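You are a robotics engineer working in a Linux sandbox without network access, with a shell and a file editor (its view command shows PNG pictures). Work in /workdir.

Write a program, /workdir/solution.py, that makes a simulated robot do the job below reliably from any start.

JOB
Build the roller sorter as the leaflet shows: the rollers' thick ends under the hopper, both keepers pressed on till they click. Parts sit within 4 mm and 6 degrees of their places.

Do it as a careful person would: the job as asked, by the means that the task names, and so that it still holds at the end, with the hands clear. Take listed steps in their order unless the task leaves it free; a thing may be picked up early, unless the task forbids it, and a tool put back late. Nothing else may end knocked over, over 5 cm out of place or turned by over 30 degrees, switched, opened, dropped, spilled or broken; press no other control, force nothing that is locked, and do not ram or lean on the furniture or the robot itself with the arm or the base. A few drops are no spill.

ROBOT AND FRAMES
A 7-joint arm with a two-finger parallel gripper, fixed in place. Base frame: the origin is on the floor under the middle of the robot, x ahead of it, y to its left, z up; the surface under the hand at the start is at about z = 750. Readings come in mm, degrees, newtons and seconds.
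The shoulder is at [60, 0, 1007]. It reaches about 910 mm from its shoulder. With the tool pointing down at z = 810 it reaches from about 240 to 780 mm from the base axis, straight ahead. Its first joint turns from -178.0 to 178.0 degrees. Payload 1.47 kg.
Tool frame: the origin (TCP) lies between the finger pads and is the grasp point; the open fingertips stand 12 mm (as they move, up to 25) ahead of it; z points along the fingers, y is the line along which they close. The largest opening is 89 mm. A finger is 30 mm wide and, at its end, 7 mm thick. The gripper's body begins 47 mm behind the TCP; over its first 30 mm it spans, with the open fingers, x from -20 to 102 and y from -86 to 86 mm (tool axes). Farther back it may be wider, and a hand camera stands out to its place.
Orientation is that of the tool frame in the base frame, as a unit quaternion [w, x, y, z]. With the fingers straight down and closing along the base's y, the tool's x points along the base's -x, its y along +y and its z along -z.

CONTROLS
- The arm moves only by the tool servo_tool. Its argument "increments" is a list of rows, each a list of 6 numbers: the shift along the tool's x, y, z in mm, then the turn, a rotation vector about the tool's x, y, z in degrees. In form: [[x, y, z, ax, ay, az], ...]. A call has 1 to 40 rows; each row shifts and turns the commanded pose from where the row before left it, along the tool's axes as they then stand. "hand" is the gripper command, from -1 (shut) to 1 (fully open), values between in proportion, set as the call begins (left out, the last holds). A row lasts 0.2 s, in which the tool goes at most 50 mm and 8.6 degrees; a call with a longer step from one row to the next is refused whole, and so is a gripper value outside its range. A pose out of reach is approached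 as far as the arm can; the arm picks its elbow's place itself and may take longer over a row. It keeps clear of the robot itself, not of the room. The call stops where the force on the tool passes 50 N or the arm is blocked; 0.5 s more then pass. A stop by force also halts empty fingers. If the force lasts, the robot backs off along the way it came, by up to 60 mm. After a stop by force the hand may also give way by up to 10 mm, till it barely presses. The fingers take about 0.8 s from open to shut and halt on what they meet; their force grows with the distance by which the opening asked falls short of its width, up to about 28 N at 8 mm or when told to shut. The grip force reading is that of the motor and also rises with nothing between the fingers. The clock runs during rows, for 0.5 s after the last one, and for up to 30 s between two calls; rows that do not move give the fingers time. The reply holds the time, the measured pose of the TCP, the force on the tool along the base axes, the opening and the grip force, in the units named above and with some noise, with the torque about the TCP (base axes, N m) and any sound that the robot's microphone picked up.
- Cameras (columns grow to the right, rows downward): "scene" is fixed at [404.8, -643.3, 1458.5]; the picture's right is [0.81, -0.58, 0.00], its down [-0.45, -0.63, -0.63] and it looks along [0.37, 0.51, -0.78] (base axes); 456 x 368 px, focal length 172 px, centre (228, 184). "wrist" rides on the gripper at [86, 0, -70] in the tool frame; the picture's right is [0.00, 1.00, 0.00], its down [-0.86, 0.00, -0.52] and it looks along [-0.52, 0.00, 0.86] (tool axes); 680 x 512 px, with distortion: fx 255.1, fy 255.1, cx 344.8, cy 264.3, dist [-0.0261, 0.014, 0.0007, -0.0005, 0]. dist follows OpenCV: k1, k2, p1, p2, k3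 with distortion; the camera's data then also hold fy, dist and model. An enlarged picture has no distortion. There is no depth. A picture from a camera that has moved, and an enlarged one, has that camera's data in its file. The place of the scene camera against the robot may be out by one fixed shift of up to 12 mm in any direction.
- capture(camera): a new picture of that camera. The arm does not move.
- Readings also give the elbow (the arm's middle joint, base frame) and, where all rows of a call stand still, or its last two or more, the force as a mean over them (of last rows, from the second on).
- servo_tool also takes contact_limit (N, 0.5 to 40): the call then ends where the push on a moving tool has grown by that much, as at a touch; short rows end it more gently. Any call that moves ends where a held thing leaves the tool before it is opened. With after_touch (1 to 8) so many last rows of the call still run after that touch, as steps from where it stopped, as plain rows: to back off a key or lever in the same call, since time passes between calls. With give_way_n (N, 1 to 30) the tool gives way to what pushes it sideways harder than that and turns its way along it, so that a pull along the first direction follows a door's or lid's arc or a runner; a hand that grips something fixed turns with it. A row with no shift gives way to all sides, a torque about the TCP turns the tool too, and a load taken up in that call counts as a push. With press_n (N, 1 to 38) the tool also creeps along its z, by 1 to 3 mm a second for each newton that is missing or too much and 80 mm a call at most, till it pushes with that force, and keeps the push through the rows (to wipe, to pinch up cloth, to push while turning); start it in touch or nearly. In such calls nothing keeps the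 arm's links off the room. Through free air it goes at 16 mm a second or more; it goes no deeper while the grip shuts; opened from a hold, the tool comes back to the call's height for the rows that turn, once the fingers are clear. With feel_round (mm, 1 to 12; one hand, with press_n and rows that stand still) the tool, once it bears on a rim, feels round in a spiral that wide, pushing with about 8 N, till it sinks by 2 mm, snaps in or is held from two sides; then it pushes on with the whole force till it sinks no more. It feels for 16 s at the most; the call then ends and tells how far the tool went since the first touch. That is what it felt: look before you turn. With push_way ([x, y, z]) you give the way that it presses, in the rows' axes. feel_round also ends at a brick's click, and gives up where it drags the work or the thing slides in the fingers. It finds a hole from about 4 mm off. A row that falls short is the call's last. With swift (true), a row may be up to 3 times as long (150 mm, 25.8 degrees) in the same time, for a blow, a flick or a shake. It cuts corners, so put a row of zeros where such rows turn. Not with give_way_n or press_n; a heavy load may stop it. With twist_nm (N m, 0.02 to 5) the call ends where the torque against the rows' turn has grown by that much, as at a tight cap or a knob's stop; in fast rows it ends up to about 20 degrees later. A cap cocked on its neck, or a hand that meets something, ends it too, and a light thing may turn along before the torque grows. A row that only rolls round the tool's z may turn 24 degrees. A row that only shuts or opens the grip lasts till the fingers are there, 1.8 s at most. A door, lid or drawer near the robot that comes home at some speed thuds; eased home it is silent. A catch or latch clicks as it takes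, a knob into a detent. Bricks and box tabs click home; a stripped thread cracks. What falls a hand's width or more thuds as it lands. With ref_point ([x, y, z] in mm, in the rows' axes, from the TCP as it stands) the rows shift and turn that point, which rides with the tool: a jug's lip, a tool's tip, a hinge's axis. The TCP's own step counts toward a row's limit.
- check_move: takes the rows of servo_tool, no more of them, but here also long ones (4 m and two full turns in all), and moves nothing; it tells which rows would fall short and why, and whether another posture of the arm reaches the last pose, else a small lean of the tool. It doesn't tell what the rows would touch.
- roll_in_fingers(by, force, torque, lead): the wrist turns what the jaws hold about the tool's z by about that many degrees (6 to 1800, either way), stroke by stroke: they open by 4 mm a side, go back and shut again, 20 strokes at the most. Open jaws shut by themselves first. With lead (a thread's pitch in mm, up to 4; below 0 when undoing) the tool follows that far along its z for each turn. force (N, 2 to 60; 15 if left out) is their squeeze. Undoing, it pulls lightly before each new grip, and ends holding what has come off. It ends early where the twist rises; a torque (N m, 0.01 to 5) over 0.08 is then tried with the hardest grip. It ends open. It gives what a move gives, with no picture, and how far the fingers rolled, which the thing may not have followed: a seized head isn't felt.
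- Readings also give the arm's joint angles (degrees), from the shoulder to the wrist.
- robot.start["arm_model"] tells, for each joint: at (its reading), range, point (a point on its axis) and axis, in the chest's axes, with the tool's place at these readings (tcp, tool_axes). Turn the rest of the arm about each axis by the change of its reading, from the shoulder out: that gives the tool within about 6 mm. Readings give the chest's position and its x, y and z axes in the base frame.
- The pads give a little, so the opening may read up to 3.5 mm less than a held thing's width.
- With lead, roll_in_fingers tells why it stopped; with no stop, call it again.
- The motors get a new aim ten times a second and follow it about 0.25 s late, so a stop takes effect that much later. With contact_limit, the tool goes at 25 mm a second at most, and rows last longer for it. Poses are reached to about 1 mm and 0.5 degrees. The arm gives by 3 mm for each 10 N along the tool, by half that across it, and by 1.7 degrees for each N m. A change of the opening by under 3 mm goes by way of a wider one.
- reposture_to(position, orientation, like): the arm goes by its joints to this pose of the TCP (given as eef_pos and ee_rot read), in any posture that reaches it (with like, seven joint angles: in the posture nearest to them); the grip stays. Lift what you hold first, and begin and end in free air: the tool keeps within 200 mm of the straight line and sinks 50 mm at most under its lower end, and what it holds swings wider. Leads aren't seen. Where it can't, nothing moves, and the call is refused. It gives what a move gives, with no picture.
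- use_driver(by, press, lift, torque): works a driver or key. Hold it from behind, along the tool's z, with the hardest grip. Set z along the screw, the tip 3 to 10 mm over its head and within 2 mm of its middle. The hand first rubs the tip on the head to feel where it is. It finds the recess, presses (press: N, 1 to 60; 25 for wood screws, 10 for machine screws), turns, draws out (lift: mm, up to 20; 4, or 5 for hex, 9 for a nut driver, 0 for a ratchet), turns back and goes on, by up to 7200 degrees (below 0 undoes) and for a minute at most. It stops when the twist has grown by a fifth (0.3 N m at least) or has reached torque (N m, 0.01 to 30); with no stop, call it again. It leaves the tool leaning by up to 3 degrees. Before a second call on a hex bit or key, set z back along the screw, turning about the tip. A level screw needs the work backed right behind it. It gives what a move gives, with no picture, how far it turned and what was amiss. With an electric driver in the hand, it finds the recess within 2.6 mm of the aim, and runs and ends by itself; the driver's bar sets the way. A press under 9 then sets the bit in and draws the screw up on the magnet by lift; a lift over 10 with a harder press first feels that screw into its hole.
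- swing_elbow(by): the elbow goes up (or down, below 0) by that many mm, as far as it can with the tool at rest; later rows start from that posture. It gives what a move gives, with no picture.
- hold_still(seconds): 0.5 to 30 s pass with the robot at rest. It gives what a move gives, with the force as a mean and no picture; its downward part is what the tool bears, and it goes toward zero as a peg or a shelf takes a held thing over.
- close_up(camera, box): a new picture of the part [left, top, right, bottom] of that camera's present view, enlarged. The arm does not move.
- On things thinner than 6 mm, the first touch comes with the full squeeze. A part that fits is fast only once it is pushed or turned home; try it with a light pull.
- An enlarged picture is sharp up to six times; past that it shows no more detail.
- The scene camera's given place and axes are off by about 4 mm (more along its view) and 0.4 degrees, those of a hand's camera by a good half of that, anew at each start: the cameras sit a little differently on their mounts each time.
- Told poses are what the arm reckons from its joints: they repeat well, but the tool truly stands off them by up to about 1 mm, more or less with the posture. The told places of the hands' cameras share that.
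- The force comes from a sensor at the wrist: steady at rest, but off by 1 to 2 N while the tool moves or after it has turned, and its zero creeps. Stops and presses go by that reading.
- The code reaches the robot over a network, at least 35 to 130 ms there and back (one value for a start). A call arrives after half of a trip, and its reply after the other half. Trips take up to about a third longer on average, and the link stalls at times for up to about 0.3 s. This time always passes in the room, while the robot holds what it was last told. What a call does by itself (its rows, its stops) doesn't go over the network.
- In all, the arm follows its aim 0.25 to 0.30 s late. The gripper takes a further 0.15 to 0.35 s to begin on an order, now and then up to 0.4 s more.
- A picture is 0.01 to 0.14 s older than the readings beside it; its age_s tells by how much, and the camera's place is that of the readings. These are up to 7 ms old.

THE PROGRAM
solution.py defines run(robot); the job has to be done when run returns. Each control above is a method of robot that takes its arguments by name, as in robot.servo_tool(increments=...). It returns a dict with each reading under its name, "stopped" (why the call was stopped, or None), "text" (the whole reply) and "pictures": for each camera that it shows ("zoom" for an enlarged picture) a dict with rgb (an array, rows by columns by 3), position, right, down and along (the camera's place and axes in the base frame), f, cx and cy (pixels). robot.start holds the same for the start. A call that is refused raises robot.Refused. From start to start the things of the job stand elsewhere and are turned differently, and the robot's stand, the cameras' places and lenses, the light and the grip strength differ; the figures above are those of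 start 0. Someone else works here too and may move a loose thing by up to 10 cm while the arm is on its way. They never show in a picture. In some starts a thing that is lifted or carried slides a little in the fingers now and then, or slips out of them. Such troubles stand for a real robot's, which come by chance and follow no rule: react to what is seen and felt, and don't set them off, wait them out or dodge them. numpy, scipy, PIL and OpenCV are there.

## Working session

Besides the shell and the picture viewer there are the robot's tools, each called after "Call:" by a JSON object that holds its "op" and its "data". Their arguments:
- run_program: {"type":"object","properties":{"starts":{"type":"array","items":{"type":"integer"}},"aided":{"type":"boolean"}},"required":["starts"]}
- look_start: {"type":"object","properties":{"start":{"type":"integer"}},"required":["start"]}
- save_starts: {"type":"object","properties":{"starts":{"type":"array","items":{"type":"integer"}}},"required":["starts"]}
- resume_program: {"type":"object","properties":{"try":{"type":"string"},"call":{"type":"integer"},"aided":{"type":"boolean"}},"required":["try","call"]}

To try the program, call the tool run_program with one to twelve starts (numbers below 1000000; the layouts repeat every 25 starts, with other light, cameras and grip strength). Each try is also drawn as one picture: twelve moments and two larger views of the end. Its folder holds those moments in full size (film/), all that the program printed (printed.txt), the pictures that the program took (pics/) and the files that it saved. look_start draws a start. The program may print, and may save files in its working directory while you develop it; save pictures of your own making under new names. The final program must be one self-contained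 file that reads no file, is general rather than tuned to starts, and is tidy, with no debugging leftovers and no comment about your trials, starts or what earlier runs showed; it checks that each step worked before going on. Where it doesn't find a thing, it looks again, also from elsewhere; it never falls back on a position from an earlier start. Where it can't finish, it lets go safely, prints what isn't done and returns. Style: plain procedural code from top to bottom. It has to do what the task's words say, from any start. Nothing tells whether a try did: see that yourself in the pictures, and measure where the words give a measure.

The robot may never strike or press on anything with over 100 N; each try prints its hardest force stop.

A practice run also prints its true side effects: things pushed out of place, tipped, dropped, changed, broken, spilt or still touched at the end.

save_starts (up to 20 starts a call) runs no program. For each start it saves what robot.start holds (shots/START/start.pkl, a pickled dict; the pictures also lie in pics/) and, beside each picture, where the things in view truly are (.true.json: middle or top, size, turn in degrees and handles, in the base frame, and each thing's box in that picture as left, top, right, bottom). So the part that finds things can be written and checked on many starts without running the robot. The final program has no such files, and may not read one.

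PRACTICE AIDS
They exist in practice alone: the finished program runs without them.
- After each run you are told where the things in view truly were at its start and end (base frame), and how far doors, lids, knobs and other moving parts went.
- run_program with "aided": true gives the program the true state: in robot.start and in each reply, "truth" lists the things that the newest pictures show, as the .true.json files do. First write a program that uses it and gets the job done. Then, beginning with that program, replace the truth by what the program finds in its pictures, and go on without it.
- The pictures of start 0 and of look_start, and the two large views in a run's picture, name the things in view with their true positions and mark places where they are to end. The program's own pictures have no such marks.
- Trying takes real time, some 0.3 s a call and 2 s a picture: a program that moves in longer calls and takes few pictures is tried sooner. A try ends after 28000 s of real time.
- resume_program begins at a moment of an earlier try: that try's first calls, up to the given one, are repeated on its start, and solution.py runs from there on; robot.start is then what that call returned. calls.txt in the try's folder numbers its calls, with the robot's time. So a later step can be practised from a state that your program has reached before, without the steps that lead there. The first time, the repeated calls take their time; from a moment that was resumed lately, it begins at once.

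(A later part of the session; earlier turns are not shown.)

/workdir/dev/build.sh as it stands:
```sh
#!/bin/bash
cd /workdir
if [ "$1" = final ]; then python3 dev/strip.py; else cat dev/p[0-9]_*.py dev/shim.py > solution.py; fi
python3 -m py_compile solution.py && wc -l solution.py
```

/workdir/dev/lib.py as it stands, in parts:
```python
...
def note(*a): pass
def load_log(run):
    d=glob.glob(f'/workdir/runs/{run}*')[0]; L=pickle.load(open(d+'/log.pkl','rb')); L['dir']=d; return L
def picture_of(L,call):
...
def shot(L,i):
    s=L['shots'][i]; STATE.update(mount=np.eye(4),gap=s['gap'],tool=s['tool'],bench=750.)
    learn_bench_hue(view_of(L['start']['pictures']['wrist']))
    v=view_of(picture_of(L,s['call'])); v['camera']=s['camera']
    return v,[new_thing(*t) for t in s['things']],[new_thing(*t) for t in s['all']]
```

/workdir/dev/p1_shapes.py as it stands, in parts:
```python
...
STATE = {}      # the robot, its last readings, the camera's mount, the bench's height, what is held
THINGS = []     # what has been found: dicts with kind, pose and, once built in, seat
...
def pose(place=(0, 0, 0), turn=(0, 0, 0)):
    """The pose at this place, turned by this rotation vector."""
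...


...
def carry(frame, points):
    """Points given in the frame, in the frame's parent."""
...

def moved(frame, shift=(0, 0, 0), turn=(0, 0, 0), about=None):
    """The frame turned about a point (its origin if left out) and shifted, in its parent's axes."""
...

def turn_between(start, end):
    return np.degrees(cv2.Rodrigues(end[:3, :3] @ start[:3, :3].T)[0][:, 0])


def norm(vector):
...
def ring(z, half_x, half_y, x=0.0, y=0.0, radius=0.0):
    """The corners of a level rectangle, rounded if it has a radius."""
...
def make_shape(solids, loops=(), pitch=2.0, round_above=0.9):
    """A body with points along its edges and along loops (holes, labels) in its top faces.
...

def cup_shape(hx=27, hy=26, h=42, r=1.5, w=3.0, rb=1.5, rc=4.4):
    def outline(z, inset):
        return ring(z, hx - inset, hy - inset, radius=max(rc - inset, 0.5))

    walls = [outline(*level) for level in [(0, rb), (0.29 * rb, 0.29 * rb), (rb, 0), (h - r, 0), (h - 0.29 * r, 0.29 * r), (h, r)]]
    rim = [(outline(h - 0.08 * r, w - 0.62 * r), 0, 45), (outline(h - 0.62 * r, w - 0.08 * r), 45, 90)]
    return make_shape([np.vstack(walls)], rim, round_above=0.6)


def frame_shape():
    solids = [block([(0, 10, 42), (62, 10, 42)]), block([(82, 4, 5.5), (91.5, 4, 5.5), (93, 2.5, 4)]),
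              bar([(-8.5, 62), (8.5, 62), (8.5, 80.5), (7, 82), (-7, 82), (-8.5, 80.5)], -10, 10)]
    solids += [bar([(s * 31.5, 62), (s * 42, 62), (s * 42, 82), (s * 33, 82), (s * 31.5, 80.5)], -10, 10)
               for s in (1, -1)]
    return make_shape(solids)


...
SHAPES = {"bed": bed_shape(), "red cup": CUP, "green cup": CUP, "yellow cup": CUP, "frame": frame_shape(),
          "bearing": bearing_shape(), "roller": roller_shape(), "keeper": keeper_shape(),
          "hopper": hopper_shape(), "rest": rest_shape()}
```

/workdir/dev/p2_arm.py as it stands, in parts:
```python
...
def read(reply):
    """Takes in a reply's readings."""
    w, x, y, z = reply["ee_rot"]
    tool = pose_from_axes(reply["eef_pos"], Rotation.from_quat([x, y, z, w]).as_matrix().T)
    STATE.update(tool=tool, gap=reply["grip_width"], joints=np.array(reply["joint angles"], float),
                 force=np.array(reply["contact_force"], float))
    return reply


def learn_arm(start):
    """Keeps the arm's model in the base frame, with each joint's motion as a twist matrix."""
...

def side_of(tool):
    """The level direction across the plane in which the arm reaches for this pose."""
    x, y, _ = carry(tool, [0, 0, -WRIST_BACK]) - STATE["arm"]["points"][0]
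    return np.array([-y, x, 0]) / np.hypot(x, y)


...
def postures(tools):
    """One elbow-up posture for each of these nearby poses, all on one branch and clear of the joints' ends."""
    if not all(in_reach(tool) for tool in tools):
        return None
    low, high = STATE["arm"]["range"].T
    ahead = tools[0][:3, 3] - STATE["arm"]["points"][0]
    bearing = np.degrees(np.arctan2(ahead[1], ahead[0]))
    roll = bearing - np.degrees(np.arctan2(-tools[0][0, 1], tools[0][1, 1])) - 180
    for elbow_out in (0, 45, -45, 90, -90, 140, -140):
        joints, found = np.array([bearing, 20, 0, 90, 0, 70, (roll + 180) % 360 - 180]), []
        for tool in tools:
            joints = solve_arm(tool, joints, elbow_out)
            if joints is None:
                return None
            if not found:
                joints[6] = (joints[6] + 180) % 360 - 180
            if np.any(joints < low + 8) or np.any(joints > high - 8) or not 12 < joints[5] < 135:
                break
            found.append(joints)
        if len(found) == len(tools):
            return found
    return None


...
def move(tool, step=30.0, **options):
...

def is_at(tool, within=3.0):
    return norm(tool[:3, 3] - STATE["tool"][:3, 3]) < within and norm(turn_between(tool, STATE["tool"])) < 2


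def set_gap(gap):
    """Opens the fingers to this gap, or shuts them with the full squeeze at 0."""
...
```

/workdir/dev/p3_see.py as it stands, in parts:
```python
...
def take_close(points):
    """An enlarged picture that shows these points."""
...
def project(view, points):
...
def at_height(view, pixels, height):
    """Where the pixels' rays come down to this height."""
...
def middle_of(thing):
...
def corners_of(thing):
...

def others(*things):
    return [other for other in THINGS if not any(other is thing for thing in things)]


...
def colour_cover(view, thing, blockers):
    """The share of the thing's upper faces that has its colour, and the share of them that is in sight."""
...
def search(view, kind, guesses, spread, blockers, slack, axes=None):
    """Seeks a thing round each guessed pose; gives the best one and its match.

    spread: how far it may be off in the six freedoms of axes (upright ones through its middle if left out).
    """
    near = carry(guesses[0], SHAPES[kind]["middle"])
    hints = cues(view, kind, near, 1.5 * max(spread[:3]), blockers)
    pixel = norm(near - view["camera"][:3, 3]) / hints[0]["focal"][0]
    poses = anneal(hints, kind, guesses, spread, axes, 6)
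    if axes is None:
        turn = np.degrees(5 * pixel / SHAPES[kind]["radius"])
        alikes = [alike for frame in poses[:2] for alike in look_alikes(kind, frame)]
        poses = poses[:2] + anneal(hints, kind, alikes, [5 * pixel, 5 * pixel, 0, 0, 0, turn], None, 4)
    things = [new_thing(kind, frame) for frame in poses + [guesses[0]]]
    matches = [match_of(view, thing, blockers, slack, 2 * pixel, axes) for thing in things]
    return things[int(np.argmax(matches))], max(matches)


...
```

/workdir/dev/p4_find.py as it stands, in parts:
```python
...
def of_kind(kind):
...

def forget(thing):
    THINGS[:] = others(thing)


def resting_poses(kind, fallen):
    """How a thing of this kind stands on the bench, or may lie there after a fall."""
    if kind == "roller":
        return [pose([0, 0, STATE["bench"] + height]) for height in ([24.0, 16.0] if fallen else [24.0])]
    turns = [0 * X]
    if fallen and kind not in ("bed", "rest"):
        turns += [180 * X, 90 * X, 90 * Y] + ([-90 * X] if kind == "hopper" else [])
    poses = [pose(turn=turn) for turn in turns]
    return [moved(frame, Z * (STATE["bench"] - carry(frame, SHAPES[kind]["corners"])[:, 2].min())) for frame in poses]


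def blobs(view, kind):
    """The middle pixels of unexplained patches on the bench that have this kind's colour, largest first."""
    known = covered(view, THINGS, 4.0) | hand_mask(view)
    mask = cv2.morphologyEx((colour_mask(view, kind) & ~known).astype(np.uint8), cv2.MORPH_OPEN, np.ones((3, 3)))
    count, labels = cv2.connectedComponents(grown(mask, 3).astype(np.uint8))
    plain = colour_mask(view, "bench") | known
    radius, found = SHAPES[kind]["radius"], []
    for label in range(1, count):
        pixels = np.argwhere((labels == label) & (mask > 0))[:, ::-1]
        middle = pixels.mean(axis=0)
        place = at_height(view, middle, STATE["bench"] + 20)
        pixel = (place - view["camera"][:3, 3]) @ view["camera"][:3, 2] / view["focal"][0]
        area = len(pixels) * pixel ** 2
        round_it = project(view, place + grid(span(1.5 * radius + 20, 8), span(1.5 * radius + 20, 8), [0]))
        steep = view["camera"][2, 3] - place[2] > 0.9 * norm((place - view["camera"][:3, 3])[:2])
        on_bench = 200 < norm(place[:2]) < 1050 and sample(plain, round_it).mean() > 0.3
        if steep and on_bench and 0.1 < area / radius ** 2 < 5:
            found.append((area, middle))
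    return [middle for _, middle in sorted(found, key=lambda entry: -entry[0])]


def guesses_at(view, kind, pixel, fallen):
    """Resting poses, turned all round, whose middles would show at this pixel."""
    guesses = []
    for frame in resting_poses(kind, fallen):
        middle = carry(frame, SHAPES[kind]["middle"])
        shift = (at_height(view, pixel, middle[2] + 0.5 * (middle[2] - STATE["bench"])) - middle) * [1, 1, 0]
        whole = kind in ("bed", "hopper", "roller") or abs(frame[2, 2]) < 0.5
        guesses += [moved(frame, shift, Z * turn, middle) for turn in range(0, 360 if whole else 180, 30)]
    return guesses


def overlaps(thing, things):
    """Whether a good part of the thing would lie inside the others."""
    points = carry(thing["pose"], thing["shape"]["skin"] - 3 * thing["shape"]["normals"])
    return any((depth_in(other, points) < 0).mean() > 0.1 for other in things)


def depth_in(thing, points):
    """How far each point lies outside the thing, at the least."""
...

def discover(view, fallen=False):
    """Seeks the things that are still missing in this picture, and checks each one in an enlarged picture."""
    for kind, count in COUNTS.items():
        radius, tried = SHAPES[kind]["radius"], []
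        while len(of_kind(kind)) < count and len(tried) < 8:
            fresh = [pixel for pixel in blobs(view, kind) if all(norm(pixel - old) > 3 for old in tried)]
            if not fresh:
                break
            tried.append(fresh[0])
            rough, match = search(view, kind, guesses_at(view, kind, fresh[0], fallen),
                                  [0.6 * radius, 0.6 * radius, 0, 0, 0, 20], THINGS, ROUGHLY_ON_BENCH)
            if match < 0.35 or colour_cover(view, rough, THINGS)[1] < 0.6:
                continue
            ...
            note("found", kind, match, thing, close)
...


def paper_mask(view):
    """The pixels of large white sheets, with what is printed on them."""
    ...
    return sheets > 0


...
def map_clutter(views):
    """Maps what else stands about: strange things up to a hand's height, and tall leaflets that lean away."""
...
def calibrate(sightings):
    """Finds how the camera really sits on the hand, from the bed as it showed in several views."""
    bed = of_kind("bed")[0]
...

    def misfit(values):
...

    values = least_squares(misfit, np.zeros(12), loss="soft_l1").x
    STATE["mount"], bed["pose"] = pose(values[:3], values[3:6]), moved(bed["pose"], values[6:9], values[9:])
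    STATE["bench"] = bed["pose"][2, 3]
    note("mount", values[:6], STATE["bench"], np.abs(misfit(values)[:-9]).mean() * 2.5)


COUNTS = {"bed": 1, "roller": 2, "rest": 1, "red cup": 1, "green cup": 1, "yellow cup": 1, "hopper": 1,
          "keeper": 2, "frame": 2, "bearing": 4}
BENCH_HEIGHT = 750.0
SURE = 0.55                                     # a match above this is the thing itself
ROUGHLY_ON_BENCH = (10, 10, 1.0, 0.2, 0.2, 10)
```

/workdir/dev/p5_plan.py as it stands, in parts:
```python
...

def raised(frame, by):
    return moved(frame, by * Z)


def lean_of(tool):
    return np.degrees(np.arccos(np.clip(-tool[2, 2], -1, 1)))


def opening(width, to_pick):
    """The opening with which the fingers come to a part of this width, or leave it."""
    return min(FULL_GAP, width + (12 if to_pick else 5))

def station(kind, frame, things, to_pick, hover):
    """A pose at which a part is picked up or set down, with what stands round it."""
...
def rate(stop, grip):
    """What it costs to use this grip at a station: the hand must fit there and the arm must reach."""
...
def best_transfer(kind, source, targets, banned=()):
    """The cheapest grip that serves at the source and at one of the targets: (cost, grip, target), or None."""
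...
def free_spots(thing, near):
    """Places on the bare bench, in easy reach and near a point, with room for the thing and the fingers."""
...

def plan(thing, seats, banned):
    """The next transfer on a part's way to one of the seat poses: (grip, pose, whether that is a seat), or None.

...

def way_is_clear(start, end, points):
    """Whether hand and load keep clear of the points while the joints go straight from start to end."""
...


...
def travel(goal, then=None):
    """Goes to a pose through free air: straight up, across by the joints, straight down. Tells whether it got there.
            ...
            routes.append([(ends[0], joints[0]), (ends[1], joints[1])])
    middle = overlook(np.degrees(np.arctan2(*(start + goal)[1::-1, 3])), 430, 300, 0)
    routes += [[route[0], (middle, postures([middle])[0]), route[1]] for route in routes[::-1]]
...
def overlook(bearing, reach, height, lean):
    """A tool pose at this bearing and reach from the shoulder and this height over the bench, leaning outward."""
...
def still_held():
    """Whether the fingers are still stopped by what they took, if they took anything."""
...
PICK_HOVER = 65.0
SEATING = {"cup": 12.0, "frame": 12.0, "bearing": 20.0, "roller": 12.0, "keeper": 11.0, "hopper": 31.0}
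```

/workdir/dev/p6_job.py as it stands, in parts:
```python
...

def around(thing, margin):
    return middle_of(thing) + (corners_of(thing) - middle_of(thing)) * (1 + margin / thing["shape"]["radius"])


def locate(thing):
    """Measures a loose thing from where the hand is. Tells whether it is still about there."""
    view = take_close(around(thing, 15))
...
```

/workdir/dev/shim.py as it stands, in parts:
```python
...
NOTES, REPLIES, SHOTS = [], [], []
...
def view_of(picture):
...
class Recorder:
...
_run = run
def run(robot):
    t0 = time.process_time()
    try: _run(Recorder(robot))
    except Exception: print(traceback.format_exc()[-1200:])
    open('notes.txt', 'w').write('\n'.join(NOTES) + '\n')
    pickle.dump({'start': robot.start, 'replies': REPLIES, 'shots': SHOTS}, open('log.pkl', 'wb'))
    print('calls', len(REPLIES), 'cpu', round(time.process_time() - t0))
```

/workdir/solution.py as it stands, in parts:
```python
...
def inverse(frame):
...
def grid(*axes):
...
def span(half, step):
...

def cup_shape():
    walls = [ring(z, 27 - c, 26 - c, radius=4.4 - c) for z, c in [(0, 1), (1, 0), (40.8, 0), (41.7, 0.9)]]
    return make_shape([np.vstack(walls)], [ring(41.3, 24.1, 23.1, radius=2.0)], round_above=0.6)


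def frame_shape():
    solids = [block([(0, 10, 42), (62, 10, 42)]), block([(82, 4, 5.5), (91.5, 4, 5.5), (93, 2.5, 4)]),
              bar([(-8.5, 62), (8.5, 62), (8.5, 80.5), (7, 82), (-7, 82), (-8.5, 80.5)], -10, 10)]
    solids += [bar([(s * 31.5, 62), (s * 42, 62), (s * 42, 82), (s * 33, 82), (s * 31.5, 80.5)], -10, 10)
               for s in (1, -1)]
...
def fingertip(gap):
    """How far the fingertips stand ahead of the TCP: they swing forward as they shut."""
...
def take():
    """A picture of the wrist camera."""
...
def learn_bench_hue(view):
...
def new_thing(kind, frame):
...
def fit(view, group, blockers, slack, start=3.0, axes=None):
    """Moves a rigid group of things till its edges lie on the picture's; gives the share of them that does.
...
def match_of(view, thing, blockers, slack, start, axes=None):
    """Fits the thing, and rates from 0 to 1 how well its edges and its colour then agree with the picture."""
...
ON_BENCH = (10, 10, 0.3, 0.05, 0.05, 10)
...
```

```bash
cd /workdir; grep -E " (seat|sorter|held|locate) " runs/007_start100/notes.txt | awk '{printf "%s:%s ", $2, $3}'; echo
python3 - <<'E'
import re
def sub(f,a,b):
    s=open(f).read(); assert s.count(a)==1,(f,a,s.count(a)); open(f,'w').write(s.replace(a,b))
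f='dev/p1_shapes.py'
s=open(f).read(); i=s.index('def cup_shape'); j=s.index('def frame_shape')
open(f,'w').write(s[:i]+'''def cup_shape():
    def outline(z, inset):
        return ring(z, 27 - inset, 26 - inset, radius=max(4.2 - inset, 0.5))

    walls = [outline(*level) for level in [(0, 1.8), (0.5, 0.5), (1.8, 0), (40.7, 0), (41.75, 0.45), (42.2, 1.5)]]
    return make_shape([np.vstack(walls)], [(outline(42.1, 2.4), 0, 45), (outline(41.3, 3.2), 45, 90)], round_above=0.6)


'''+s[j:])
f='dev/p2_arm.py'
sub(f,'''    STATE.update(tool=tool, gap=reply["grip_width"], joints=np.array(reply["joint angles"], float),
                 force=np.array(reply["contact_force"], float))
''','''    STATE.update(tool=tool, gap=reply["grip_width"], joints=np.array(reply["joint angles"], float),
                 force=np.array(reply["contact_force"], float))
    STATE["clicks"] += "click" in reply["text"]
''')
sub(f,'''def is_at(''','''def touch(tool, limit, step=1.2):
    """Goes slowly toward the pose till something pushes back with this force. Tells whether something did."""
    start = STATE["aim"]
    way, turn = tool[:3, 3] - start[:3, 3], turn_between(start, tool)
    touched = bool(move(tool, step, contact_limit=limit)["stopped"])
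    if touched:
        share = (STATE["tool"][:3, 3] - start[:3, 3]) @ way / (way @ way)
        STATE["aim"] = moved(start, share * way, share * turn)
    return touched


def is_at(''')
f='dev/p3_see.py'
sub(f,'''    return things[int(np.argmax(matches))], max(matches)''','''    best = int(np.argmax(np.add(matches, 0.02 * (np.arange(len(things)) == len(poses)))))
    return things[best], matches[best]''')
f='dev/p4_find.py'
s=open(f).read(); i=s.index('def resting_poses'); j=s.index('def blobs')
s=s[:i]+'''def missing():
    return [kind for kind, count in COUNTS.items() if len(of_kind(kind)) < count]


def toppled_poses(kind):
    """The turns from upright in which a part lies steady on a level surface, mirror images left out."""
    corners, turns = SHAPES[kind]["corners"] - SHAPES[kind]["skin"].mean(axis=0), []
    for down in np.unique(ConvexHull(corners).equations[:, :3].round(3) + 0.0, axis=0):
        turn = Rotation.align_vectors([-Z], [down])[0]
        lows = [(Rotation.from_rotvec(0.1 * axis) * turn).apply(corners)[:, 2].min() for axis in (X, Y, -X, -Y, 0 * X)]
        if np.argmax(lows) == 4 and down[2] > -0.95 and (kind == "hopper" or down[:2].min() >= 0):
            turns.append(pose(turn=np.degrees(turn.as_rotvec())))
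    return turns


def resting_poses(kind, fallen):
    """How a thing of this kind stands on the bench, and how it may lie there after a fall."""
    if kind == "roller":
        return [pose(Z * (STATE["bench"] + 24))] + [pose(Z * (STATE["bench"] + 15.5), 1.8 * Y)] * fallen
    poses = [pose()] + (toppled_poses(kind) if fallen and kind not in ("bed", "rest", "keeper") else [])
    poses += [pose(turn=90 * Y)] * (fallen and kind == "keeper")
    return [raised(frame, STATE["bench"] - carry(frame, SHAPES[kind]["corners"])[:, 2].min()) for frame in poses]


'''+s[j:]
i=s.index('def guesses_at'); j=s.index('def overlaps')
s=s[:i]+'''def search_at(view, kind, pixel, spread, rests):
    """Seeks a thing whose middle shows about at this pixel, in each resting pose and turned all round."""
    results = []
    for frame in rests:
        middle = carry(frame, SHAPES[kind]["middle"])
        shift = (at_height(view, pixel, middle[2] + 0.5 * (middle[2] - STATE["bench"])) - middle) * [1, 1, 0]
        whole = kind in ("bed", "hopper", "roller") or abs(frame[2, 2]) < 0.9
        guesses = [moved(frame, shift, Z * turn, middle) for turn in range(0, 360 if whole else 180, 30)]
        results.append(search(view, kind, guesses, [spread, spread, 0, 0, 0, 20], THINGS, ROUGHLY_ON_BENCH))
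    return results


def best_of(results):
    """The thing with the best match, upright ones being the likelier."""
    return max(results, key=lambda result: result[1] + 0.05 * (result[0]["pose"][2, 2] > 0.9))


'''+s[j:]
i=s.index('def discover'); j=s.index('def paper_mask')
s=s[:i]+'''def discover(view, fallen):
    """Seeks the things that are still missing in this picture, and checks each one in an enlarged picture."""
    for kind in missing():
        radius, rests, tried = SHAPES[kind]["radius"], resting_poses(kind, fallen), []
        while kind in missing() and len(tried) < 8:
            fresh = [pixel for pixel in blobs(view, kind) if all(norm(pixel - old) > 3 for old in tried)]
            if not fresh:
                break
            tried.append(fresh[0])
            rough, match = best_of(search_at(view, kind, fresh[0], 0.6 * radius, rests))
            if match < 0.35 or colour_cover(view, rough, THINGS)[1] < 0.6:
                continue
            close = take_close(around(rough, 0.3 * radius))
            results = [search(close, kind, [rough["pose"]], [8, 8, 0, 0, 0, 10], THINGS, ROUGHLY_ON_BENCH)]
            if radius < 100:
                results += search_at(close, kind, project(close, middle_of(rough)), 8, rests)
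            thing, match = best_of(results)
            note("found", kind, match, thing, close)
            if match > SURE and not overlaps(thing, THINGS):
                THINGS.append(dict(thing, view=close))
                STATE["clutter"] = STATE["clutter"][depth_in(thing, STATE["clutter"]) > 25]


'''+s[j:]
s=s.replace('''    """Finds how the camera really sits on the hand, from the bed as it showed in several views."""''','''    """Finds how the camera really sits on the hand, from the bed as it showed in several views, if they agree."""''')
s=s.replace('''    STATE["mount"], bed["pose"] = pose(values[:3], values[3:6]), moved(bed["pose"], values[6:9], values[9:])
    STATE["bench"] = bed["pose"][2, 3]
    note("mount", values[:6], STATE["bench"], np.abs(misfit(values)[:-9]).mean() * 2.5)
''','''    note("mount", values[:6], np.abs(misfit(values)[:-9]).mean() * 2.5)
    if abs(misfit(values)[:-9]).mean() > 0.3:
        return False
    STATE["mount"], bed["pose"] = pose(values[:3], values[3:6]), moved(bed["pose"], values[6:9], values[9:])
    STATE["bench"] = bed["pose"][2, 3]
    return True
''')
open(f,'w').write(s)
sub('dev/p3_see.py','''def others(''','''def around(thing, margin):
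    """Points that enclose the thing with about this margin."""
    return middle_of(thing) + (corners_of(thing) - middle_of(thing)) * (1 + margin / thing["shape"]["radius"])


def others(''')
sub('dev/p5_plan.py','''def raised(frame, by):
    return moved(frame, by * Z)


''','')
sub('dev/p1_shapes.py','''def turn_between(''','''def raised(frame, by):
    return moved(frame, by * Z)


def turn_between(''')
E
grep mount runs/007_start100/notes.txt
cat > /tmp/a.py <<'E'
exec(open('/workdir/dev/lib.py').read())
STATE['bench']=750.
for k in ('red cup','frame','bearing','keeper','hopper','roller'):
    print(k,[(-p[2,:3].round(2),round(carry(p,SHAPES[k]['middle'])[2]-750,1)) for p in resting_poses(k,True)])
E
python3 /tmp/a.py; python3 -c "import scipy,numpy,cv2;print(scipy.__version__,numpy.__version__,cv2.__version__)"
```

```text
locate:0.58 sorter:0.77 held:0.44 seat:0.96 held:0.51 seat:0.90 held:0.53 seat:0.92 held:0.56 seat:0.87 held:0.51 seat:0.89 locate:0.73 sorter:0.80 held:0.29 seat:0.76 held:0.47 seat:0.78 held:0.63 seat:0.79 held:0.66 seat:0.81 locate:0.73 sorter:0.84 held:0.43 seat:0.80 held:0.32 seat:0.84 held:0.38 seat:0.85 held:0.36 seat:0.85 locate:0.92 sorter:0.71 held:0.89 seat:0.75 held:0.95 seat:0.72 held:0.93 seat:0.72 held:0.94 seat:0.73 held:0.95 seat:0.72 locate:0.94 sorter:0.69 held:0.91 seat:0.66 held:0.92 seat:0.61 held:0.86 seat:0.65 held:0.88 seat:0.58 locate:0.81 sorter:0.79 held:0.91 seat:0.85 held:0.84 seat:0.90 held:0.90 seat:0.88 held:0.91 seat:0.88 held:0.82 seat:0.89 locate:0.80 sorter:0.76 held:0.46 seat:0.83 held:0.54 seat:0.84 held:0.53 seat:0.97 held:0.55 seat:0.88 held:0.52 seat:0.78 locate:0.79 sorter:0.72 held:0.65 seat:0.90 held:0.95 seat:0.87 held:0.94 seat:0.84 held:0.93 seat:0.89 held:0.92 seat:0.89 locate:0.79 sorter:0.64 held:0.92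 seat:0.93 held:0.89 seat:0.79 held:0.94 seat:0.67 locate:0.94 sorter:0.69 held:0.31 seat:0.71 held:0.93 seat:0.75 held:0.93 seat:0.70 held:0.93 seat:0.71 held:0.96 seat:0.72 
38 mount [ 0.12  1.41 -0.76 -0.19  0.22  0.07] 750.47 1.67
red cup [(array([-0., -0., -1.]), np.float64(21.1)), (array([ 0., -0.,  1.]), np.float64(21.1)), (array([-0.,  1., -0.]), np.float64(26.0)), (array([ 0.56,  0.83, -0.  ]), np.float64(34.9)), (array([ 0.83,  0.56, -0.  ]), np.float64(35.2)), (array([ 1., -0., -0.]), np.float64(27.0))]
frame [(array([-0., -0., -1.]), np.float64(46.5)), (array([ 0., -0.,  1.]), np.float64(46.5)), (array([-0.  ,  0.28,  0.96]), np.float64(45.8)), (array([-0.,  1., -0.]), np.float64(42.0)), (array([ 1., -0., -0.]), np.float64(10.0))]
bearing [(array([-0., -0., -1.]), np.float64(9.7)), (array([ 0., -0.,  1.]), np.float64(9.7)), (array([-0.,  1., -0.]), np.float64(14.0)), (array([ 1., -0., -0.]), np.float64(16.0))]
keeper [(array([-0., -0., -1.]), np.float64(6.0)), (array([ 1., -0., -0.]), np.float64(10.0))]
hopper [(array([-0., -0., -1.]), np.float64(22.0)), (array([-0.92, -0.  , -0.4 ]), np.float64(21.6)), (array([-0.91,  0.02, -0.4 ]), np.float64(21.6)), (array([-0.  , -0.92, -0.4 ]), np.float64(40.9)), (array([ 0., -0.,  1.]), np.float64(22.0)), (array([-0.,  1., -0.]), np.float64(48.0)), (array([ 0.91,  0.02, -0.4 ]), np.float64(21.6)), (array([ 0.92, -0.  , -0.4 ]), np.float64(21.6))]
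roller [(array([-0., -0., -1.]), np.float64(24.0)), (array([ 0.03, -0.  , -1.  ]), np.float64(15.7))]
1.16.1 2.3.5 4.12.0
```

```bash
cd /workdir; python3 - <<'E'
def sub(f,a,b):
    s=open(f).read(); assert s.count(a)==1,(f,a,s.count(a)); open(f,'w').write(s.replace(a,b))
f='dev/p4_find.py'
s=open(f).read(); i=s.index('def toppled_poses'); j=s.index('def blobs')
s=s[:i]+'''def resting_poses(kind, fallen):
    """How a thing of this kind stands on the bench, and how it may lie there after a fall."""
    if kind == "roller":
        return [pose(Z * (STATE["bench"] + 24))] + [pose(Z * (STATE["bench"] + 15.5), 1.8 * Y)] * fallen
    poses = [pose(turn=turn) for turn in [0 * X] + TOPPLED.get(kind.split()[-1], []) * fallen]
    return [raised(frame, STATE["bench"] - carry(frame, SHAPES[kind]["corners"])[:, 2].min()) for frame in poses]


'''+s[j:]
s=s.replace('''BENCH_HEIGHT = 750.0
''','''TOPPLED = {"cup": [90 * X, 90 * Y, 180 * X], "frame": [90 * X, 90 * Y], "bearing": [90 * X, 90 * Y, 180 * X],
           "keeper": [90 * Y], "hopper": [66.5 * Y, -66.5 * Y, 66.5 * X, 180 * X]}
BENCH_HEIGHT = 750.0
''').replace(".mean() > 0.3:\n        return False",".mean() > 1.2:\n        return False")
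open(f,'w').write(s)

f='dev/p5_plan.py'
s=open(f).read(); i=s.index('def plan('); j=s.index('def way_is_clear')
s=s[:i]+'''def stops_at(thing, spot, toppled):
    """Stations at which the part could rest on the bench at this spot, turned all round."""
    kind, stops = thing["kind"], []
    rests = resting_poses(kind, True)[-1:] if kind == "roller" else resting_poses(kind, toppled)
    rests += [rest @ pose(turn=180 * Z) for rest in rests if abs(rest[2, 2]) < 0.1]
    for rest, turn in itertools.product(rests, range(0, 360, 45)):
        middle = carry(rest, thing["shape"]["middle"])
        frame = moved(rest, (spot - middle) * [1, 1, 0], (bearing_of(spot) + turn) * Z, middle)
        stops.append(station(kind, frame, others(thing), True, 50))
    return stops


def seat_station(thing, seat):
    return station(thing["kind"], bed_pose() @ seat, others(thing), False, seat_depth(thing) + 25)


def plan(thing, seats, banned):
    """The next transfer on a part's way to one of the seats: (grip, pose, whether that is a seat), or None.

    Where no one grip serves both where it lies and at its seat, it is set down in between, up to three times.
    """
    kind, goals = thing["kind"], [seat_station(thing, seat) for seat in seats]
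    source = station(kind, thing["pose"], others(thing), True, PICK_HOVER)
    direct = best_transfer(kind, source, goals, banned)
    for spot in [] if direct and direct[0] < 7 else free_spots(thing, goals[0]["pose"][:3, 3]):
        stops = stops_at(thing, spot, thing["pose"][2, 2] < 0.8)
        ahead, paid = goals, {id(goal): 0.0 for goal in goals}
        for _ in range(3):
            steps = [(stop, best_transfer(kind, stop, ahead)) for stop in stops if id(stop) not in paid]
            paid.update({id(stop): step[0] + paid[id(step[2])] for stop, step in steps if step})
            ahead = sorted((stop for stop, step in steps if step), key=lambda stop: paid[id(stop)])[:8]
            firsts = [step for step in (best_transfer(kind, source, [stop], banned) for stop in ahead) if step]
            if firsts:
                cost, grip, stop = min(firsts, key=lambda step: step[0] + paid[id(step[2])])
                if direct and direct[0] < cost + paid[id(stop)] + 2:
                    return direct[1], direct[2]["pose"], True
                return grip, stop["pose"], False
    return (direct[1], direct[2]["pose"], True) if direct else None


'''+s[j:]
s=s.replace('''def lean_of(tool):
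    return np.degrees(np.arccos(np.clip(-tool[2, 2], -1, 1)))
''','''def lean_of(tool):
    return np.degrees(np.arccos(np.clip(-tool[2, 2], -1, 1)))


def seat_depth(thing):
    return SEAT_DEPTHS[thing["kind"].split()[-1]]
''').replace('SEATING = {"cup": 12.0, "frame": 12.0, "bearing": 20.0, "roller": 12.0, "keeper": 11.0, "hopper": 31.0}','SEAT_DEPTHS = {"cup": 9.0, "frame": 9.0, "bearing": 20.0, "roller": 12.0, "keeper": 11.0, "hopper": 31.0}')
s=s.replace("overlook(np.degrees(np.arctan2(*(start + goal)[1::-1, 3])), 430, 300, 0)","overlook(bearing_of((start + goal)[:3, 3] / 2), 430, 300, 0)")
open(f,'w').write(s)
f='dev/p2_arm.py'
sub(f,'''def side_of(tool):''','''def bearing_of(point):
    """The direction in which the point lies from the shoulder."""
    x, y, _ = point - STATE["arm"]["points"][0]
    return np.degrees(np.arctan2(y, x))


def side_of(tool):''')
sub(f,'''    ahead = tools[0][:3, 3] - STATE["arm"]["points"][0]
    bearing = np.degrees(np.arctan2(ahead[1], ahead[0]))
''','''    bearing = bearing_of(tools[0][:3, 3])
''')
sub('dev/p4_find.py','''def forget(thing):''','''def bed_pose():
    return of_kind("bed")[0]["pose"]


def forget(thing):''')
E
cat > dev/p6_job.py <<'E'


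# ---------------------------------------------------------------- looking round

def look_down_at(point, height, turn, lean=0.0):
    """Brings the camera over a point, turned by so much from the arm's own plane. Tells whether it got there."""
    reach = norm((point - STATE["arm"]["points"][0])[:2])
    for tilt in (lean, lean + 15, lean + 30):
        tool = overlook(bearing_of(point), reach, height, tilt) @ pose(turn=turn * Z)
        eye, sight = carry(tool, [86, 0, -70]), tool[:3, :3] @ [-0.35, 0, 0.94]
        if travel(moved(tool, (point - eye - sight * (point[2] - eye[2]) / sight[2]) * [1, 1, 0])):
            return True
    return False


def survey():
    """Looks over the whole bench, and notes the parts and whatever else stands about."""
    views = []
    for bearing, reach, lean in OUTLOOKS:
        if travel(overlook(bearing, reach, 310, lean)):
            views.append(take())
            discover(views[-1], False)
    map_clutter(views)


def seek(kind, near=None):
    """Looks for a thing of this kind that is missing: round a point first, then all over the bench."""
    known = len(of_kind(kind))
    places = [] if near is None else [(near, 200, 0), (near, 200, 100), (near, 200, -100)]
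    places += [(overlook(bearing, reach, 0, 0)[:3, 3], 240, turn) for turn in (0, 70)
               for reach in (380, 620) for bearing in np.sign(reach - 500) * span(50, 25)]
    for place in places:
        if len(of_kind(kind)) == known and look_down_at(*place):
            note("seek", kind, place[0])
            discover(take(), kind != "bed")
    return len(of_kind(kind)) > known


def sight_bed():
    """Measures the bed from several sides; gives each camera's told pose and the bed's pose before it."""
    bed, sightings, slack = of_kind("bed")[0], [], (10, 10, 5, 1, 1, 5)
    for height, turn, lean in [(210, 110, 0), (230, 0, 35), (210, 0, 0), (210, -110, 0)]:
        if look_down_at(carry(bed["pose"], 17 * Z), height, turn, lean):
            view = take_close(corners_of(bed))
            seen, _ = search(view, "bed", [bed["pose"]], [12, 12, 0, 0, 0, 3], others(bed), slack)
            match = match_of(view, seen, others(bed), slack, 1.0)
            note("sighting", match, seen, view)
            if match > SURE:
                sightings.append((view["told"], inverse(view["camera"]) @ seen["pose"]))
    return sightings


def levelled(thing):
    """The resting pose that is nearest to the thing's pose."""
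    frame = thing["pose"]
    rest = min(resting_poses(thing["kind"], True),
               key=lambda rest: abs(rest[2, 3] - frame[2, 3]) + 100 * norm(rest[2, :3] - frame[2, :3]))
    x, y, _ = (frame[:3, :3] @ rest[:3, :3].T)[:, 0]
    return moved(rest, frame[:3, 3] * [1, 1, 0], np.degrees(np.arctan2(y, x)) * Z)


def settle_camera():
    """Calibrates the camera on the bed, and measures the things found so far anew. Tells whether that worked."""
    for _ in range(4):
        if not of_kind("bed") and not seek("bed"):
            return False
        sightings = sight_bed()
        if len(sightings) >= 3 and calibrate(sightings):
            break
        forget(of_kind("bed")[0])
    else:
        return False
    for thing in others(*of_kind("bed")):
        view = thing["view"]
        view["camera"] = view["told"] @ STATE["mount"]
        again, match = search(view, thing["kind"], [levelled(thing)], [8, 8, 0, 0, 0, 4], others(thing), ON_BENCH)
        if match > SURE:
            thing["pose"] = again["pose"]
    return True


# ---------------------------------------------------------------- picking up and putting down

def locate(thing):
    """Measures a loose thing from where the hand is. Tells whether it is still about there."""
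    view = take_close(around(thing, 15))
    found, match = search(view, thing["kind"], [levelled(thing)], [7, 7, 0, 0, 0, 8], others(thing), ON_BENCH)
    note("locate", match, found, view)
    if match > SURE:
        thing["pose"] = found["pose"]
    return match > SURE


def lost(thing, near):
    """Forgets where a thing was, and looks for it."""
    note("LOST", thing)
    forget(thing)
    seek(thing["kind"], np.r_[near[:2], STATE["bench"]])


def pick_up(thing, grip):
    """Comes down on the thing from above and grips it. Tells whether it was lifted."""
    tool = thing["pose"] @ grip["tool"]
    set_gap(opening(grip["width"], True))
    move(raised(tool, STATE["aim"][2, 3] - tool[2, 3]))
    touch(tool, 8.0, 4.0)
    note("down", tool[:3, 3] - STATE["tool"][:3, 3], STATE["force"])
    if is_at(tool):
        set_gap(0)
        note("shut", STATE["gap"], grip["width"], STATE["force"])
        if abs(STATE["gap"] + 0.5 - grip["width"]) < 3.5:
            STATE.update({"held": thing, "width": grip["width"], "in hand": inverse(grip["tool"])})
            move(raised(STATE["aim"], 30), 8.0)
            note("lifted", STATE["gap"], STATE["force"])
            return True
        set_gap(opening(max(grip["width"], STATE["gap"]), True))
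    note("MISSED", thing)
    move(raised(STATE["aim"], PICK_HOVER))
    return False


def fetch(kind, seats, banned):
    """Picks up a loose part of this kind; gives the pose it is to go to and whether that is a seat, or None."""
    loose = [thing for thing in of_kind(kind) if "seat" not in thing]
    for thing in sorted(loose, key=lambda thing: norm(middle_of(thing) - (bed_pose() @ seats[0])[:3, 3])):
        planned = plan(thing, seats, banned)
        if planned is None:
            note("NO PLAN", thing)
            continue
        grip, goal, is_seat = planned
        tool = thing["pose"] @ grip["tool"]
        note("plan", kind, grip["width"], lean_of(tool), lean_of(goal @ grip["tool"]), is_seat, tool[:3, 3])
        if not travel(raised(tool, PICK_HOVER), tool):
            banned.add(id(grip))
        elif not locate(thing):
            lost(thing, middle_of(thing))
        elif np.isfinite(rate(station(kind, thing["pose"], others(thing), True, PICK_HOVER), grip)):
            if pick_up(thing, grip):
                return goal, is_seat
            banned.add(id(grip))
        return None
    banned.clear()
    if kind in missing():
        seek(kind)
    else:
        lost(loose[0], middle_of(loose[0]))
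    return None


def held_pose():
    return STATE["tool"] @ STATE["in hand"]


def present_grip():
    return {"tool": inverse(STATE["in hand"]), "width": STATE["width"], "cost": 0.0}


def see_held(view):
    """Measures how the part sits in the fingers, where it may have slid. Tells whether it was seen."""
    thing, slack = STATE["held"], (3, 1, 2, 0.4, 3, 0.4)
    results = [search(view, thing["kind"], [held_pose()], [5, 1, 5, 0, 8, 0], others(thing), slack, STATE["tool"])]
    if results[0][1] < 0.7:
        results.append(search(view, thing["kind"], [held_pose()], [16, 1, 16, 0, 28, 0], others(thing), slack, STATE["tool"]))
    seen, match = results[-1] if results[-1][1] > results[0][1] + 0.08 else results[0]
    change = inverse(STATE["tool"]) @ seen["pose"] @ inverse(STATE["in hand"])  # dev
    note("held", match, change[:3, 3], turn_between(np.eye(4), change), seen, view)
    if match > 0.45:
        STATE["in hand"] = inverse(STATE["tool"]) @ seen["pose"]
    thing["pose"] = held_pose()
    return match > 0.45


def carry_over(goal, height):
    """Carries the held part to this height over a pose. Tells whether it got there with it."""
    tool = goal @ inverse(STATE["in hand"])
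    return still_held() and travel(raised(tool, height), tool) and still_held()


def bring(goal):
    """Moves the hand so that the held part comes to this pose."""
    move(goal @ inverse(STATE["in hand"]), 8.0)


def lower(goal, limit):
    """Lowers the held part toward this pose till it is pushed back with this force."""
    touch(raised(goal, -3 - 0.6 * limit) @ inverse(STATE["in hand"]), limit)
    note("lowered", held_pose()[2, 3] - goal[2, 3], STATE["force"], STATE["clicks"])


def let_go():
    """Opens the fingers a little and rises clear of what they held."""
    STATE["held"]["pose"] = held_pose()
    set_gap(opening(max(STATE["width"], STATE["gap"]), False))
    STATE["held"] = None
    move(raised(STATE["aim"], 50), 10.0)


def set_down(goal):
    """Stands the held part on the bench at this pose, if it gets there."""
    thing = STATE["held"]
    if carry_over(goal, 50):
        see_held(take_close(around(new_thing(thing["kind"], held_pose()), 20)))
        bring(raised(goal, 8))
        lower(goal, 5.0)
        if still_held():
            let_go()
            thing["pose"] = goal


def free_hand():
    """Sets a part that is still in the fingers down on the bench, and looks for one that has slipped out."""
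    thing = STATE["held"]
    if thing and still_held():
        note("ASIDE", thing)
        grip = present_grip()
        stops = [stop for spot in free_spots(thing, STATE["tool"][:3, 3])
                 for stop in stops_at(thing, spot, held_pose()[2, 2] < 0.8)]
        costs = [rate(stop, grip) + lean_of(stop["pose"] @ grip["tool"]) / 20 for stop in stops]
        for index in np.argsort(costs)[:3]:
            if STATE["held"] and np.isfinite(costs[index]):
                set_down(stops[index]["pose"])
    if STATE["held"]:
        note("SLIPPED", STATE["gap"], STATE["tool"][:3, 3])
        if STATE["gap"] > 2:
            touch(raised(STATE["aim"], STATE["bench"] + 20 - STATE["aim"][2, 3]), 5.0, 4.0)
        let_go()
        lost(thing, STATE["tool"][:3, 3])


# ---------------------------------------------------------------- setting in

def built():
    """The bed with all that is built in."""
    return of_kind("bed") + [thing for thing in THINGS if "seat" in thing]


def see_sorter(view, frame):
    """Fits the bed, with what is built on it, starting from this pose; gives the match."""
    group = built()
    for thing in group:
        thing["pose"] = frame @ thing.get("seat", np.eye(4))
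    match = fit(view, group, others(*group), (5, 5, 1, 0.1, 0.1, 2), 4.0)
    note("sorter", match, group, view)
    return match


def find_sorter():
    """Measures the sorter from here, or else finds it anew from higher up. Tells whether it was seen."""
    before = bed_pose()
    if STATE["held"]:
        STATE["held"]["pose"] = held_pose()
    if see_sorter(take(), before) > SURE:
        return True
    for turn in (0, 90, -90):
        if look_down_at(before[:3, 3], 260, turn):
            blockers = others(*built())
            if STATE["held"]:
                STATE["held"]["pose"] = held_pose()
            view = take()
            for shift in sorted(grid(span(100, 50), span(100, 50), [0]), key=norm):
                found, _ = search(view, "bed", [moved(before, shift)], [30, 30, 0, 0, 0, 40], blockers, ON_BENCH)
                if see_sorter(view, found["pose"]) > SURE + 0.1:
                    return True
    for thing in built():
        thing["pose"] = before @ thing.get("seat", np.eye(4))
    return False


def sight(seat):
    """Measures the held part and its seat in one picture; gives the pose in which it would be seated, or None."""
    thing, group = STATE["held"], built()
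    thing["pose"] = held_pose()
    view = take_close(np.vstack([around(thing, 15), around(new_thing(thing["kind"], bed_pose() @ seat), 25)]))
    if thing["kind"] in ("bearing", "keeper"):
        group = [one for one in group[1:] if one["kind"] in ("frame", "bearing") and one["seat"][0, 3] == seat[0, 3]]
    seen = see_held(view)
    match = fit(view, group, others(*group), (2, 2, 0.5, 0.15, 0.15, 1), 1.5)
    note("seat", match, group, view)
    goal = group[0]["pose"] @ inverse(group[0].get("seat", np.eye(4))) @ seat
    note("off", (middle_of(thing) - carry(goal, thing["shape"]["middle"])) @ goal[:3, :3], turn_between(goal, thing["pose"]))
    return goal if seen and match > 0.4 and still_held() else None


def sits_at(thing, goal):
    return (norm(middle_of(thing) - carry(goal, thing["shape"]["middle"])) < 2.5
            and norm(turn_between(goal, thing["pose"])) < 3.5)


def set_in(seat):
    """Aligns the held part over its seat by sight and lowers it in by feel. Tells whether it went home.

    Where it lands on a rim, it is lifted and tried again a little to one side.
    """
    thing = STATE["held"]
    above, goal = seat_depth(thing) + 4, sight(seat)
    if goal is None or not np.isfinite(rate(seat_station(thing, seat), present_grip())):
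        return False
    for nudge in NUDGES:
        bring(raised(goal, above))
        goal = sight(seat)
        if goal is None:
            break
        bring(raised(goal @ pose(nudge), above))
        lower(goal @ pose(nudge), 15.0)
        if thing["kind"] == "keeper" and held_pose()[2, 3] - goal[2, 3] < 7:
            lower(goal @ pose(nudge), 35.0)
            return still_held()
        goal = sight(seat)
        if goal is not None and sits_at(thing, goal):
            return True
        note("STUCK", thing)
        move(raised(STATE["aim"], (bed_pose() @ seat)[2, 3] + above - held_pose()[2, 3]), 4.0)
        if goal is None:
            break
    if still_held():
        move(raised(STATE["aim"], 20), 8.0)
    return False


def inspect(thing, seat):
    """Looks at a part that was let go in its seat, and notes where it lies. Tells whether it was seen."""
    slack, goal = (3, 3, 3, 2, 2, 3), bed_pose() @ seat
    view, seen = take_close(around(thing, 25)), new_thing(thing["kind"], thing["pose"])
    match = match_of(view, seen, others(thing), slack, 2.0)
    if match < SURE or not sits_at(seen, goal):
        seen, match = search(view, thing["kind"], [thing["pose"]], [6, 6, 6, 10, 10, 6], others(thing), slack, pose(middle_of(thing)))
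    note("after", match, (middle_of(seen) - carry(goal, thing["shape"]["middle"])) @ goal[:3, :3], turn_between(goal, seen["pose"]), seen, view)
    if match > 0.45:
        thing["pose"] = seen["pose"]
    return match > 0.45


def press_home(thing, grip):
    """Presses on a keeper's middle with the shut fingertips."""
    set_gap(0)
    tool = thing["pose"] @ grip["tool"]
    tool = moved(tool, carry(thing["pose"], 12 * Z) - carry(tool, fingertip(0) * Z))
    move(raised(tool, 20))
    move(raised(tool, 5), 8.0)
    touch(raised(tool, -30), 40.0)
    note("pressed", STATE["tool"][2, 3] - tool[2, 3], STATE["force"], STATE["clicks"])
    move(raised(tool, 45), 10.0)


def seat_part(seat):
    """Carries the held part to its seat, sets it in and checks it. Tells whether it sits there."""
    thing, clicks = STATE["held"], STATE["clicks"]
    for _ in range(3):
        goal = bed_pose() @ seat
        if not carry_over(goal, seat_depth(thing) + 25) or not find_sorter():
            return False
        if not is_at(raised(bed_pose() @ seat, seat_depth(thing) + 25) @ inverse(STATE["in hand"]), 10):
            continue
        if not set_in(seat):
            return False
        grip = present_grip()
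        let_go()
        if thing["kind"] == "keeper" and STATE["clicks"] == clicks:
            press_home(thing, grip)
        if not inspect(thing, seat) and not (look_down_at(middle_of(thing), 230, 0) and inspect(thing, seat)):
            lost(thing, middle_of(thing))
            return False
        if sits_at(thing, bed_pose() @ seat):
            thing["seat"] = seat
            return True
        note("NOT SEATED", thing)
        tool = thing["pose"] @ grip["tool"]
        if not travel(raised(tool, 50), tool) or not pick_up(thing, grip):
            return False
    return False


def build_in(kind, place):
    """Fetches a part of this kind and seats it at this place on the bed. Tells whether it sits there."""
    seats, banned = [pose(place, turn * Z) for turn in ((0,) if kind in ("roller", "hopper") else (0, 180))], set()
    for _ in range(14):
        goal, is_seat = fetch(kind, seats, banned) or (None, False)
        if is_seat and seat_part(min(seats, key=lambda seat: norm(turn_between(bed_pose() @ seat, goal)))):
            return True
        if goal is not None and not is_seat:
            set_down(goal)
        free_hand()
    return False


def run(robot):
    THINGS.clear()
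    STATE.update(robot=robot, mount=np.eye(4), bench=BENCH_HEIGHT, held=None, clicks=0, clutter=np.zeros((0, 3)))
    read(robot.start)
    learn_arm(robot.start)
    STATE["aim"] = STATE["tool"]
    learn_bench_hue(view_of(robot.start["pictures"]["wrist"]))
    survey()
    finish(STEPS if settle_camera() else [])


def finish(steps):
    left = list(steps)
    while left and build_in(*left[0]):
        left.pop(0)
    print("Not done: " + ", ".join(kind for kind, _ in left) if left else "The sorter is built.")
    look_down_at(bed_pose()[:3, 3], 300, 0)
    see_sorter(take(), bed_pose())


OUTLOOKS = [(0, 400, 10), (30, 420, 15), (33, 640, 31), (0, 620, 31), (-36, 640, 31), (-30, 420, 15)]
NUDGES = [(0, 0, 0), (0, 0, 0), (0.8, 0, 0), (-0.8, 0, 0), (0, 1.5, 0), (0, -1.5, 0), (1.6, 0, 0), (-1.6, 0, 0)]
STEPS = ([(colour + " cup", (x, 0, 8)) for colour, x in [("red", -63), ("green", 0), ("yellow", 63)]]
         + [("frame", (x, 0, 8)) for x in (-112, 112)]
         + [("bearing", (x, y, 70)) for x in (-112, 112) for y in (20, -20)]
         + [("roller", (0, y, 83)) for y in (20, -20)]
         + [("keeper", (x, 0, 90)) for x in (-112, 112)] + [("hopper", (-68, 0, 103))])
E
cat >> dev/shim.py <<'E'
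CHECKPOINTS = {}
_build_in = build_in
def build_in(kind, place):
    note('STEP', kind, place)
    CHECKPOINTS[len(REPLIES)] = pickle.dumps({'things': [{k: v for k, v in t.items() if k in ('kind', 'pose', 'seat')} for t in THINGS], 'step': STEPS.index((kind, place)),
        'state': {k: ({a: b for a, b in v.items() if a in ('focal', 'centre', 'told', 'camera', 'size')} | {'hand': {'pose': v['hand']['pose']}} if k == 'wide' else v) for k, v in STATE.items() if k != 'robot'}})
    return _build_in(kind, place)
RESUME = None
def _resume(robot):
    import base64, zlib
    c = pickle.loads(zlib.decompress(base64.b85decode(RESUME)))
    THINGS[:] = [dict(t, shape=SHAPES[t['kind']]) for t in c['things']]; STATE.update(c['state'], robot=robot)
    finish(STEPS[c['step']:])
E
python3 - <<'E'
s=open('/workdir/dev/shim.py').read()
s=s.replace("try: _run(Recorder(robot))","try: (_resume if RESUME else _run)(Recorder(robot))").replace("'shots': SHOTS}","'shots': SHOTS, 'checkpoints': CHECKPOINTS, 'hue': STATE.get('bench hue')}")
s=s.replace("""    print('calls', len(REPLIES), 'cpu', round(time.process_time() - t0))""","""    print('calls', len(REPLIES), 'cpu', round(time.process_time() - t0), '|'.join(' '.join(l.split('@')[0].split()[:4]) for l in NOTES if l.split()[1].isupper() and l.split()[1] != 'STEP')[:600])""")
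open('/workdir/dev/shim.py','w').write(s)
s=open('/workdir/dev/lib.py').read()
s=s.replace("learn_bench_hue(view_of(L['start']['pictures']['wrist']))","STATE['bench hue']=L.get('hue') or 160.").replace("f'/workdir/runs/{run}*'","f'/workdir/runs/{run}*' if '_' not in run else '/workdir/runs/%s_start%s'%tuple(run.split('_'))")
open('/workdir/dev/lib.py','w').write(s)
E
cat > dev/resume.py <<'E'
import pickle,sys,base64,zlib,os
d='/workdir/runs/%s_start%s'%tuple(sys.argv[1].split('_')); C=pickle.load(open(d+'/log.pkl','rb'))['checkpoints']
os.system('/workdir/dev/build.sh')
print({k:pickle.loads(v)['step'] for k,v in C.items()})
k=[k for k,v in C.items() if pickle.loads(v)['step']==int(sys.argv[2])][0]
open('/workdir/solution.py','a').write('RESUME = %r\n'%base64.b85encode(zlib.compress(C[k]))); print('call',k,d)
E
dev/build.sh
```

```text
1644 solution.py
```

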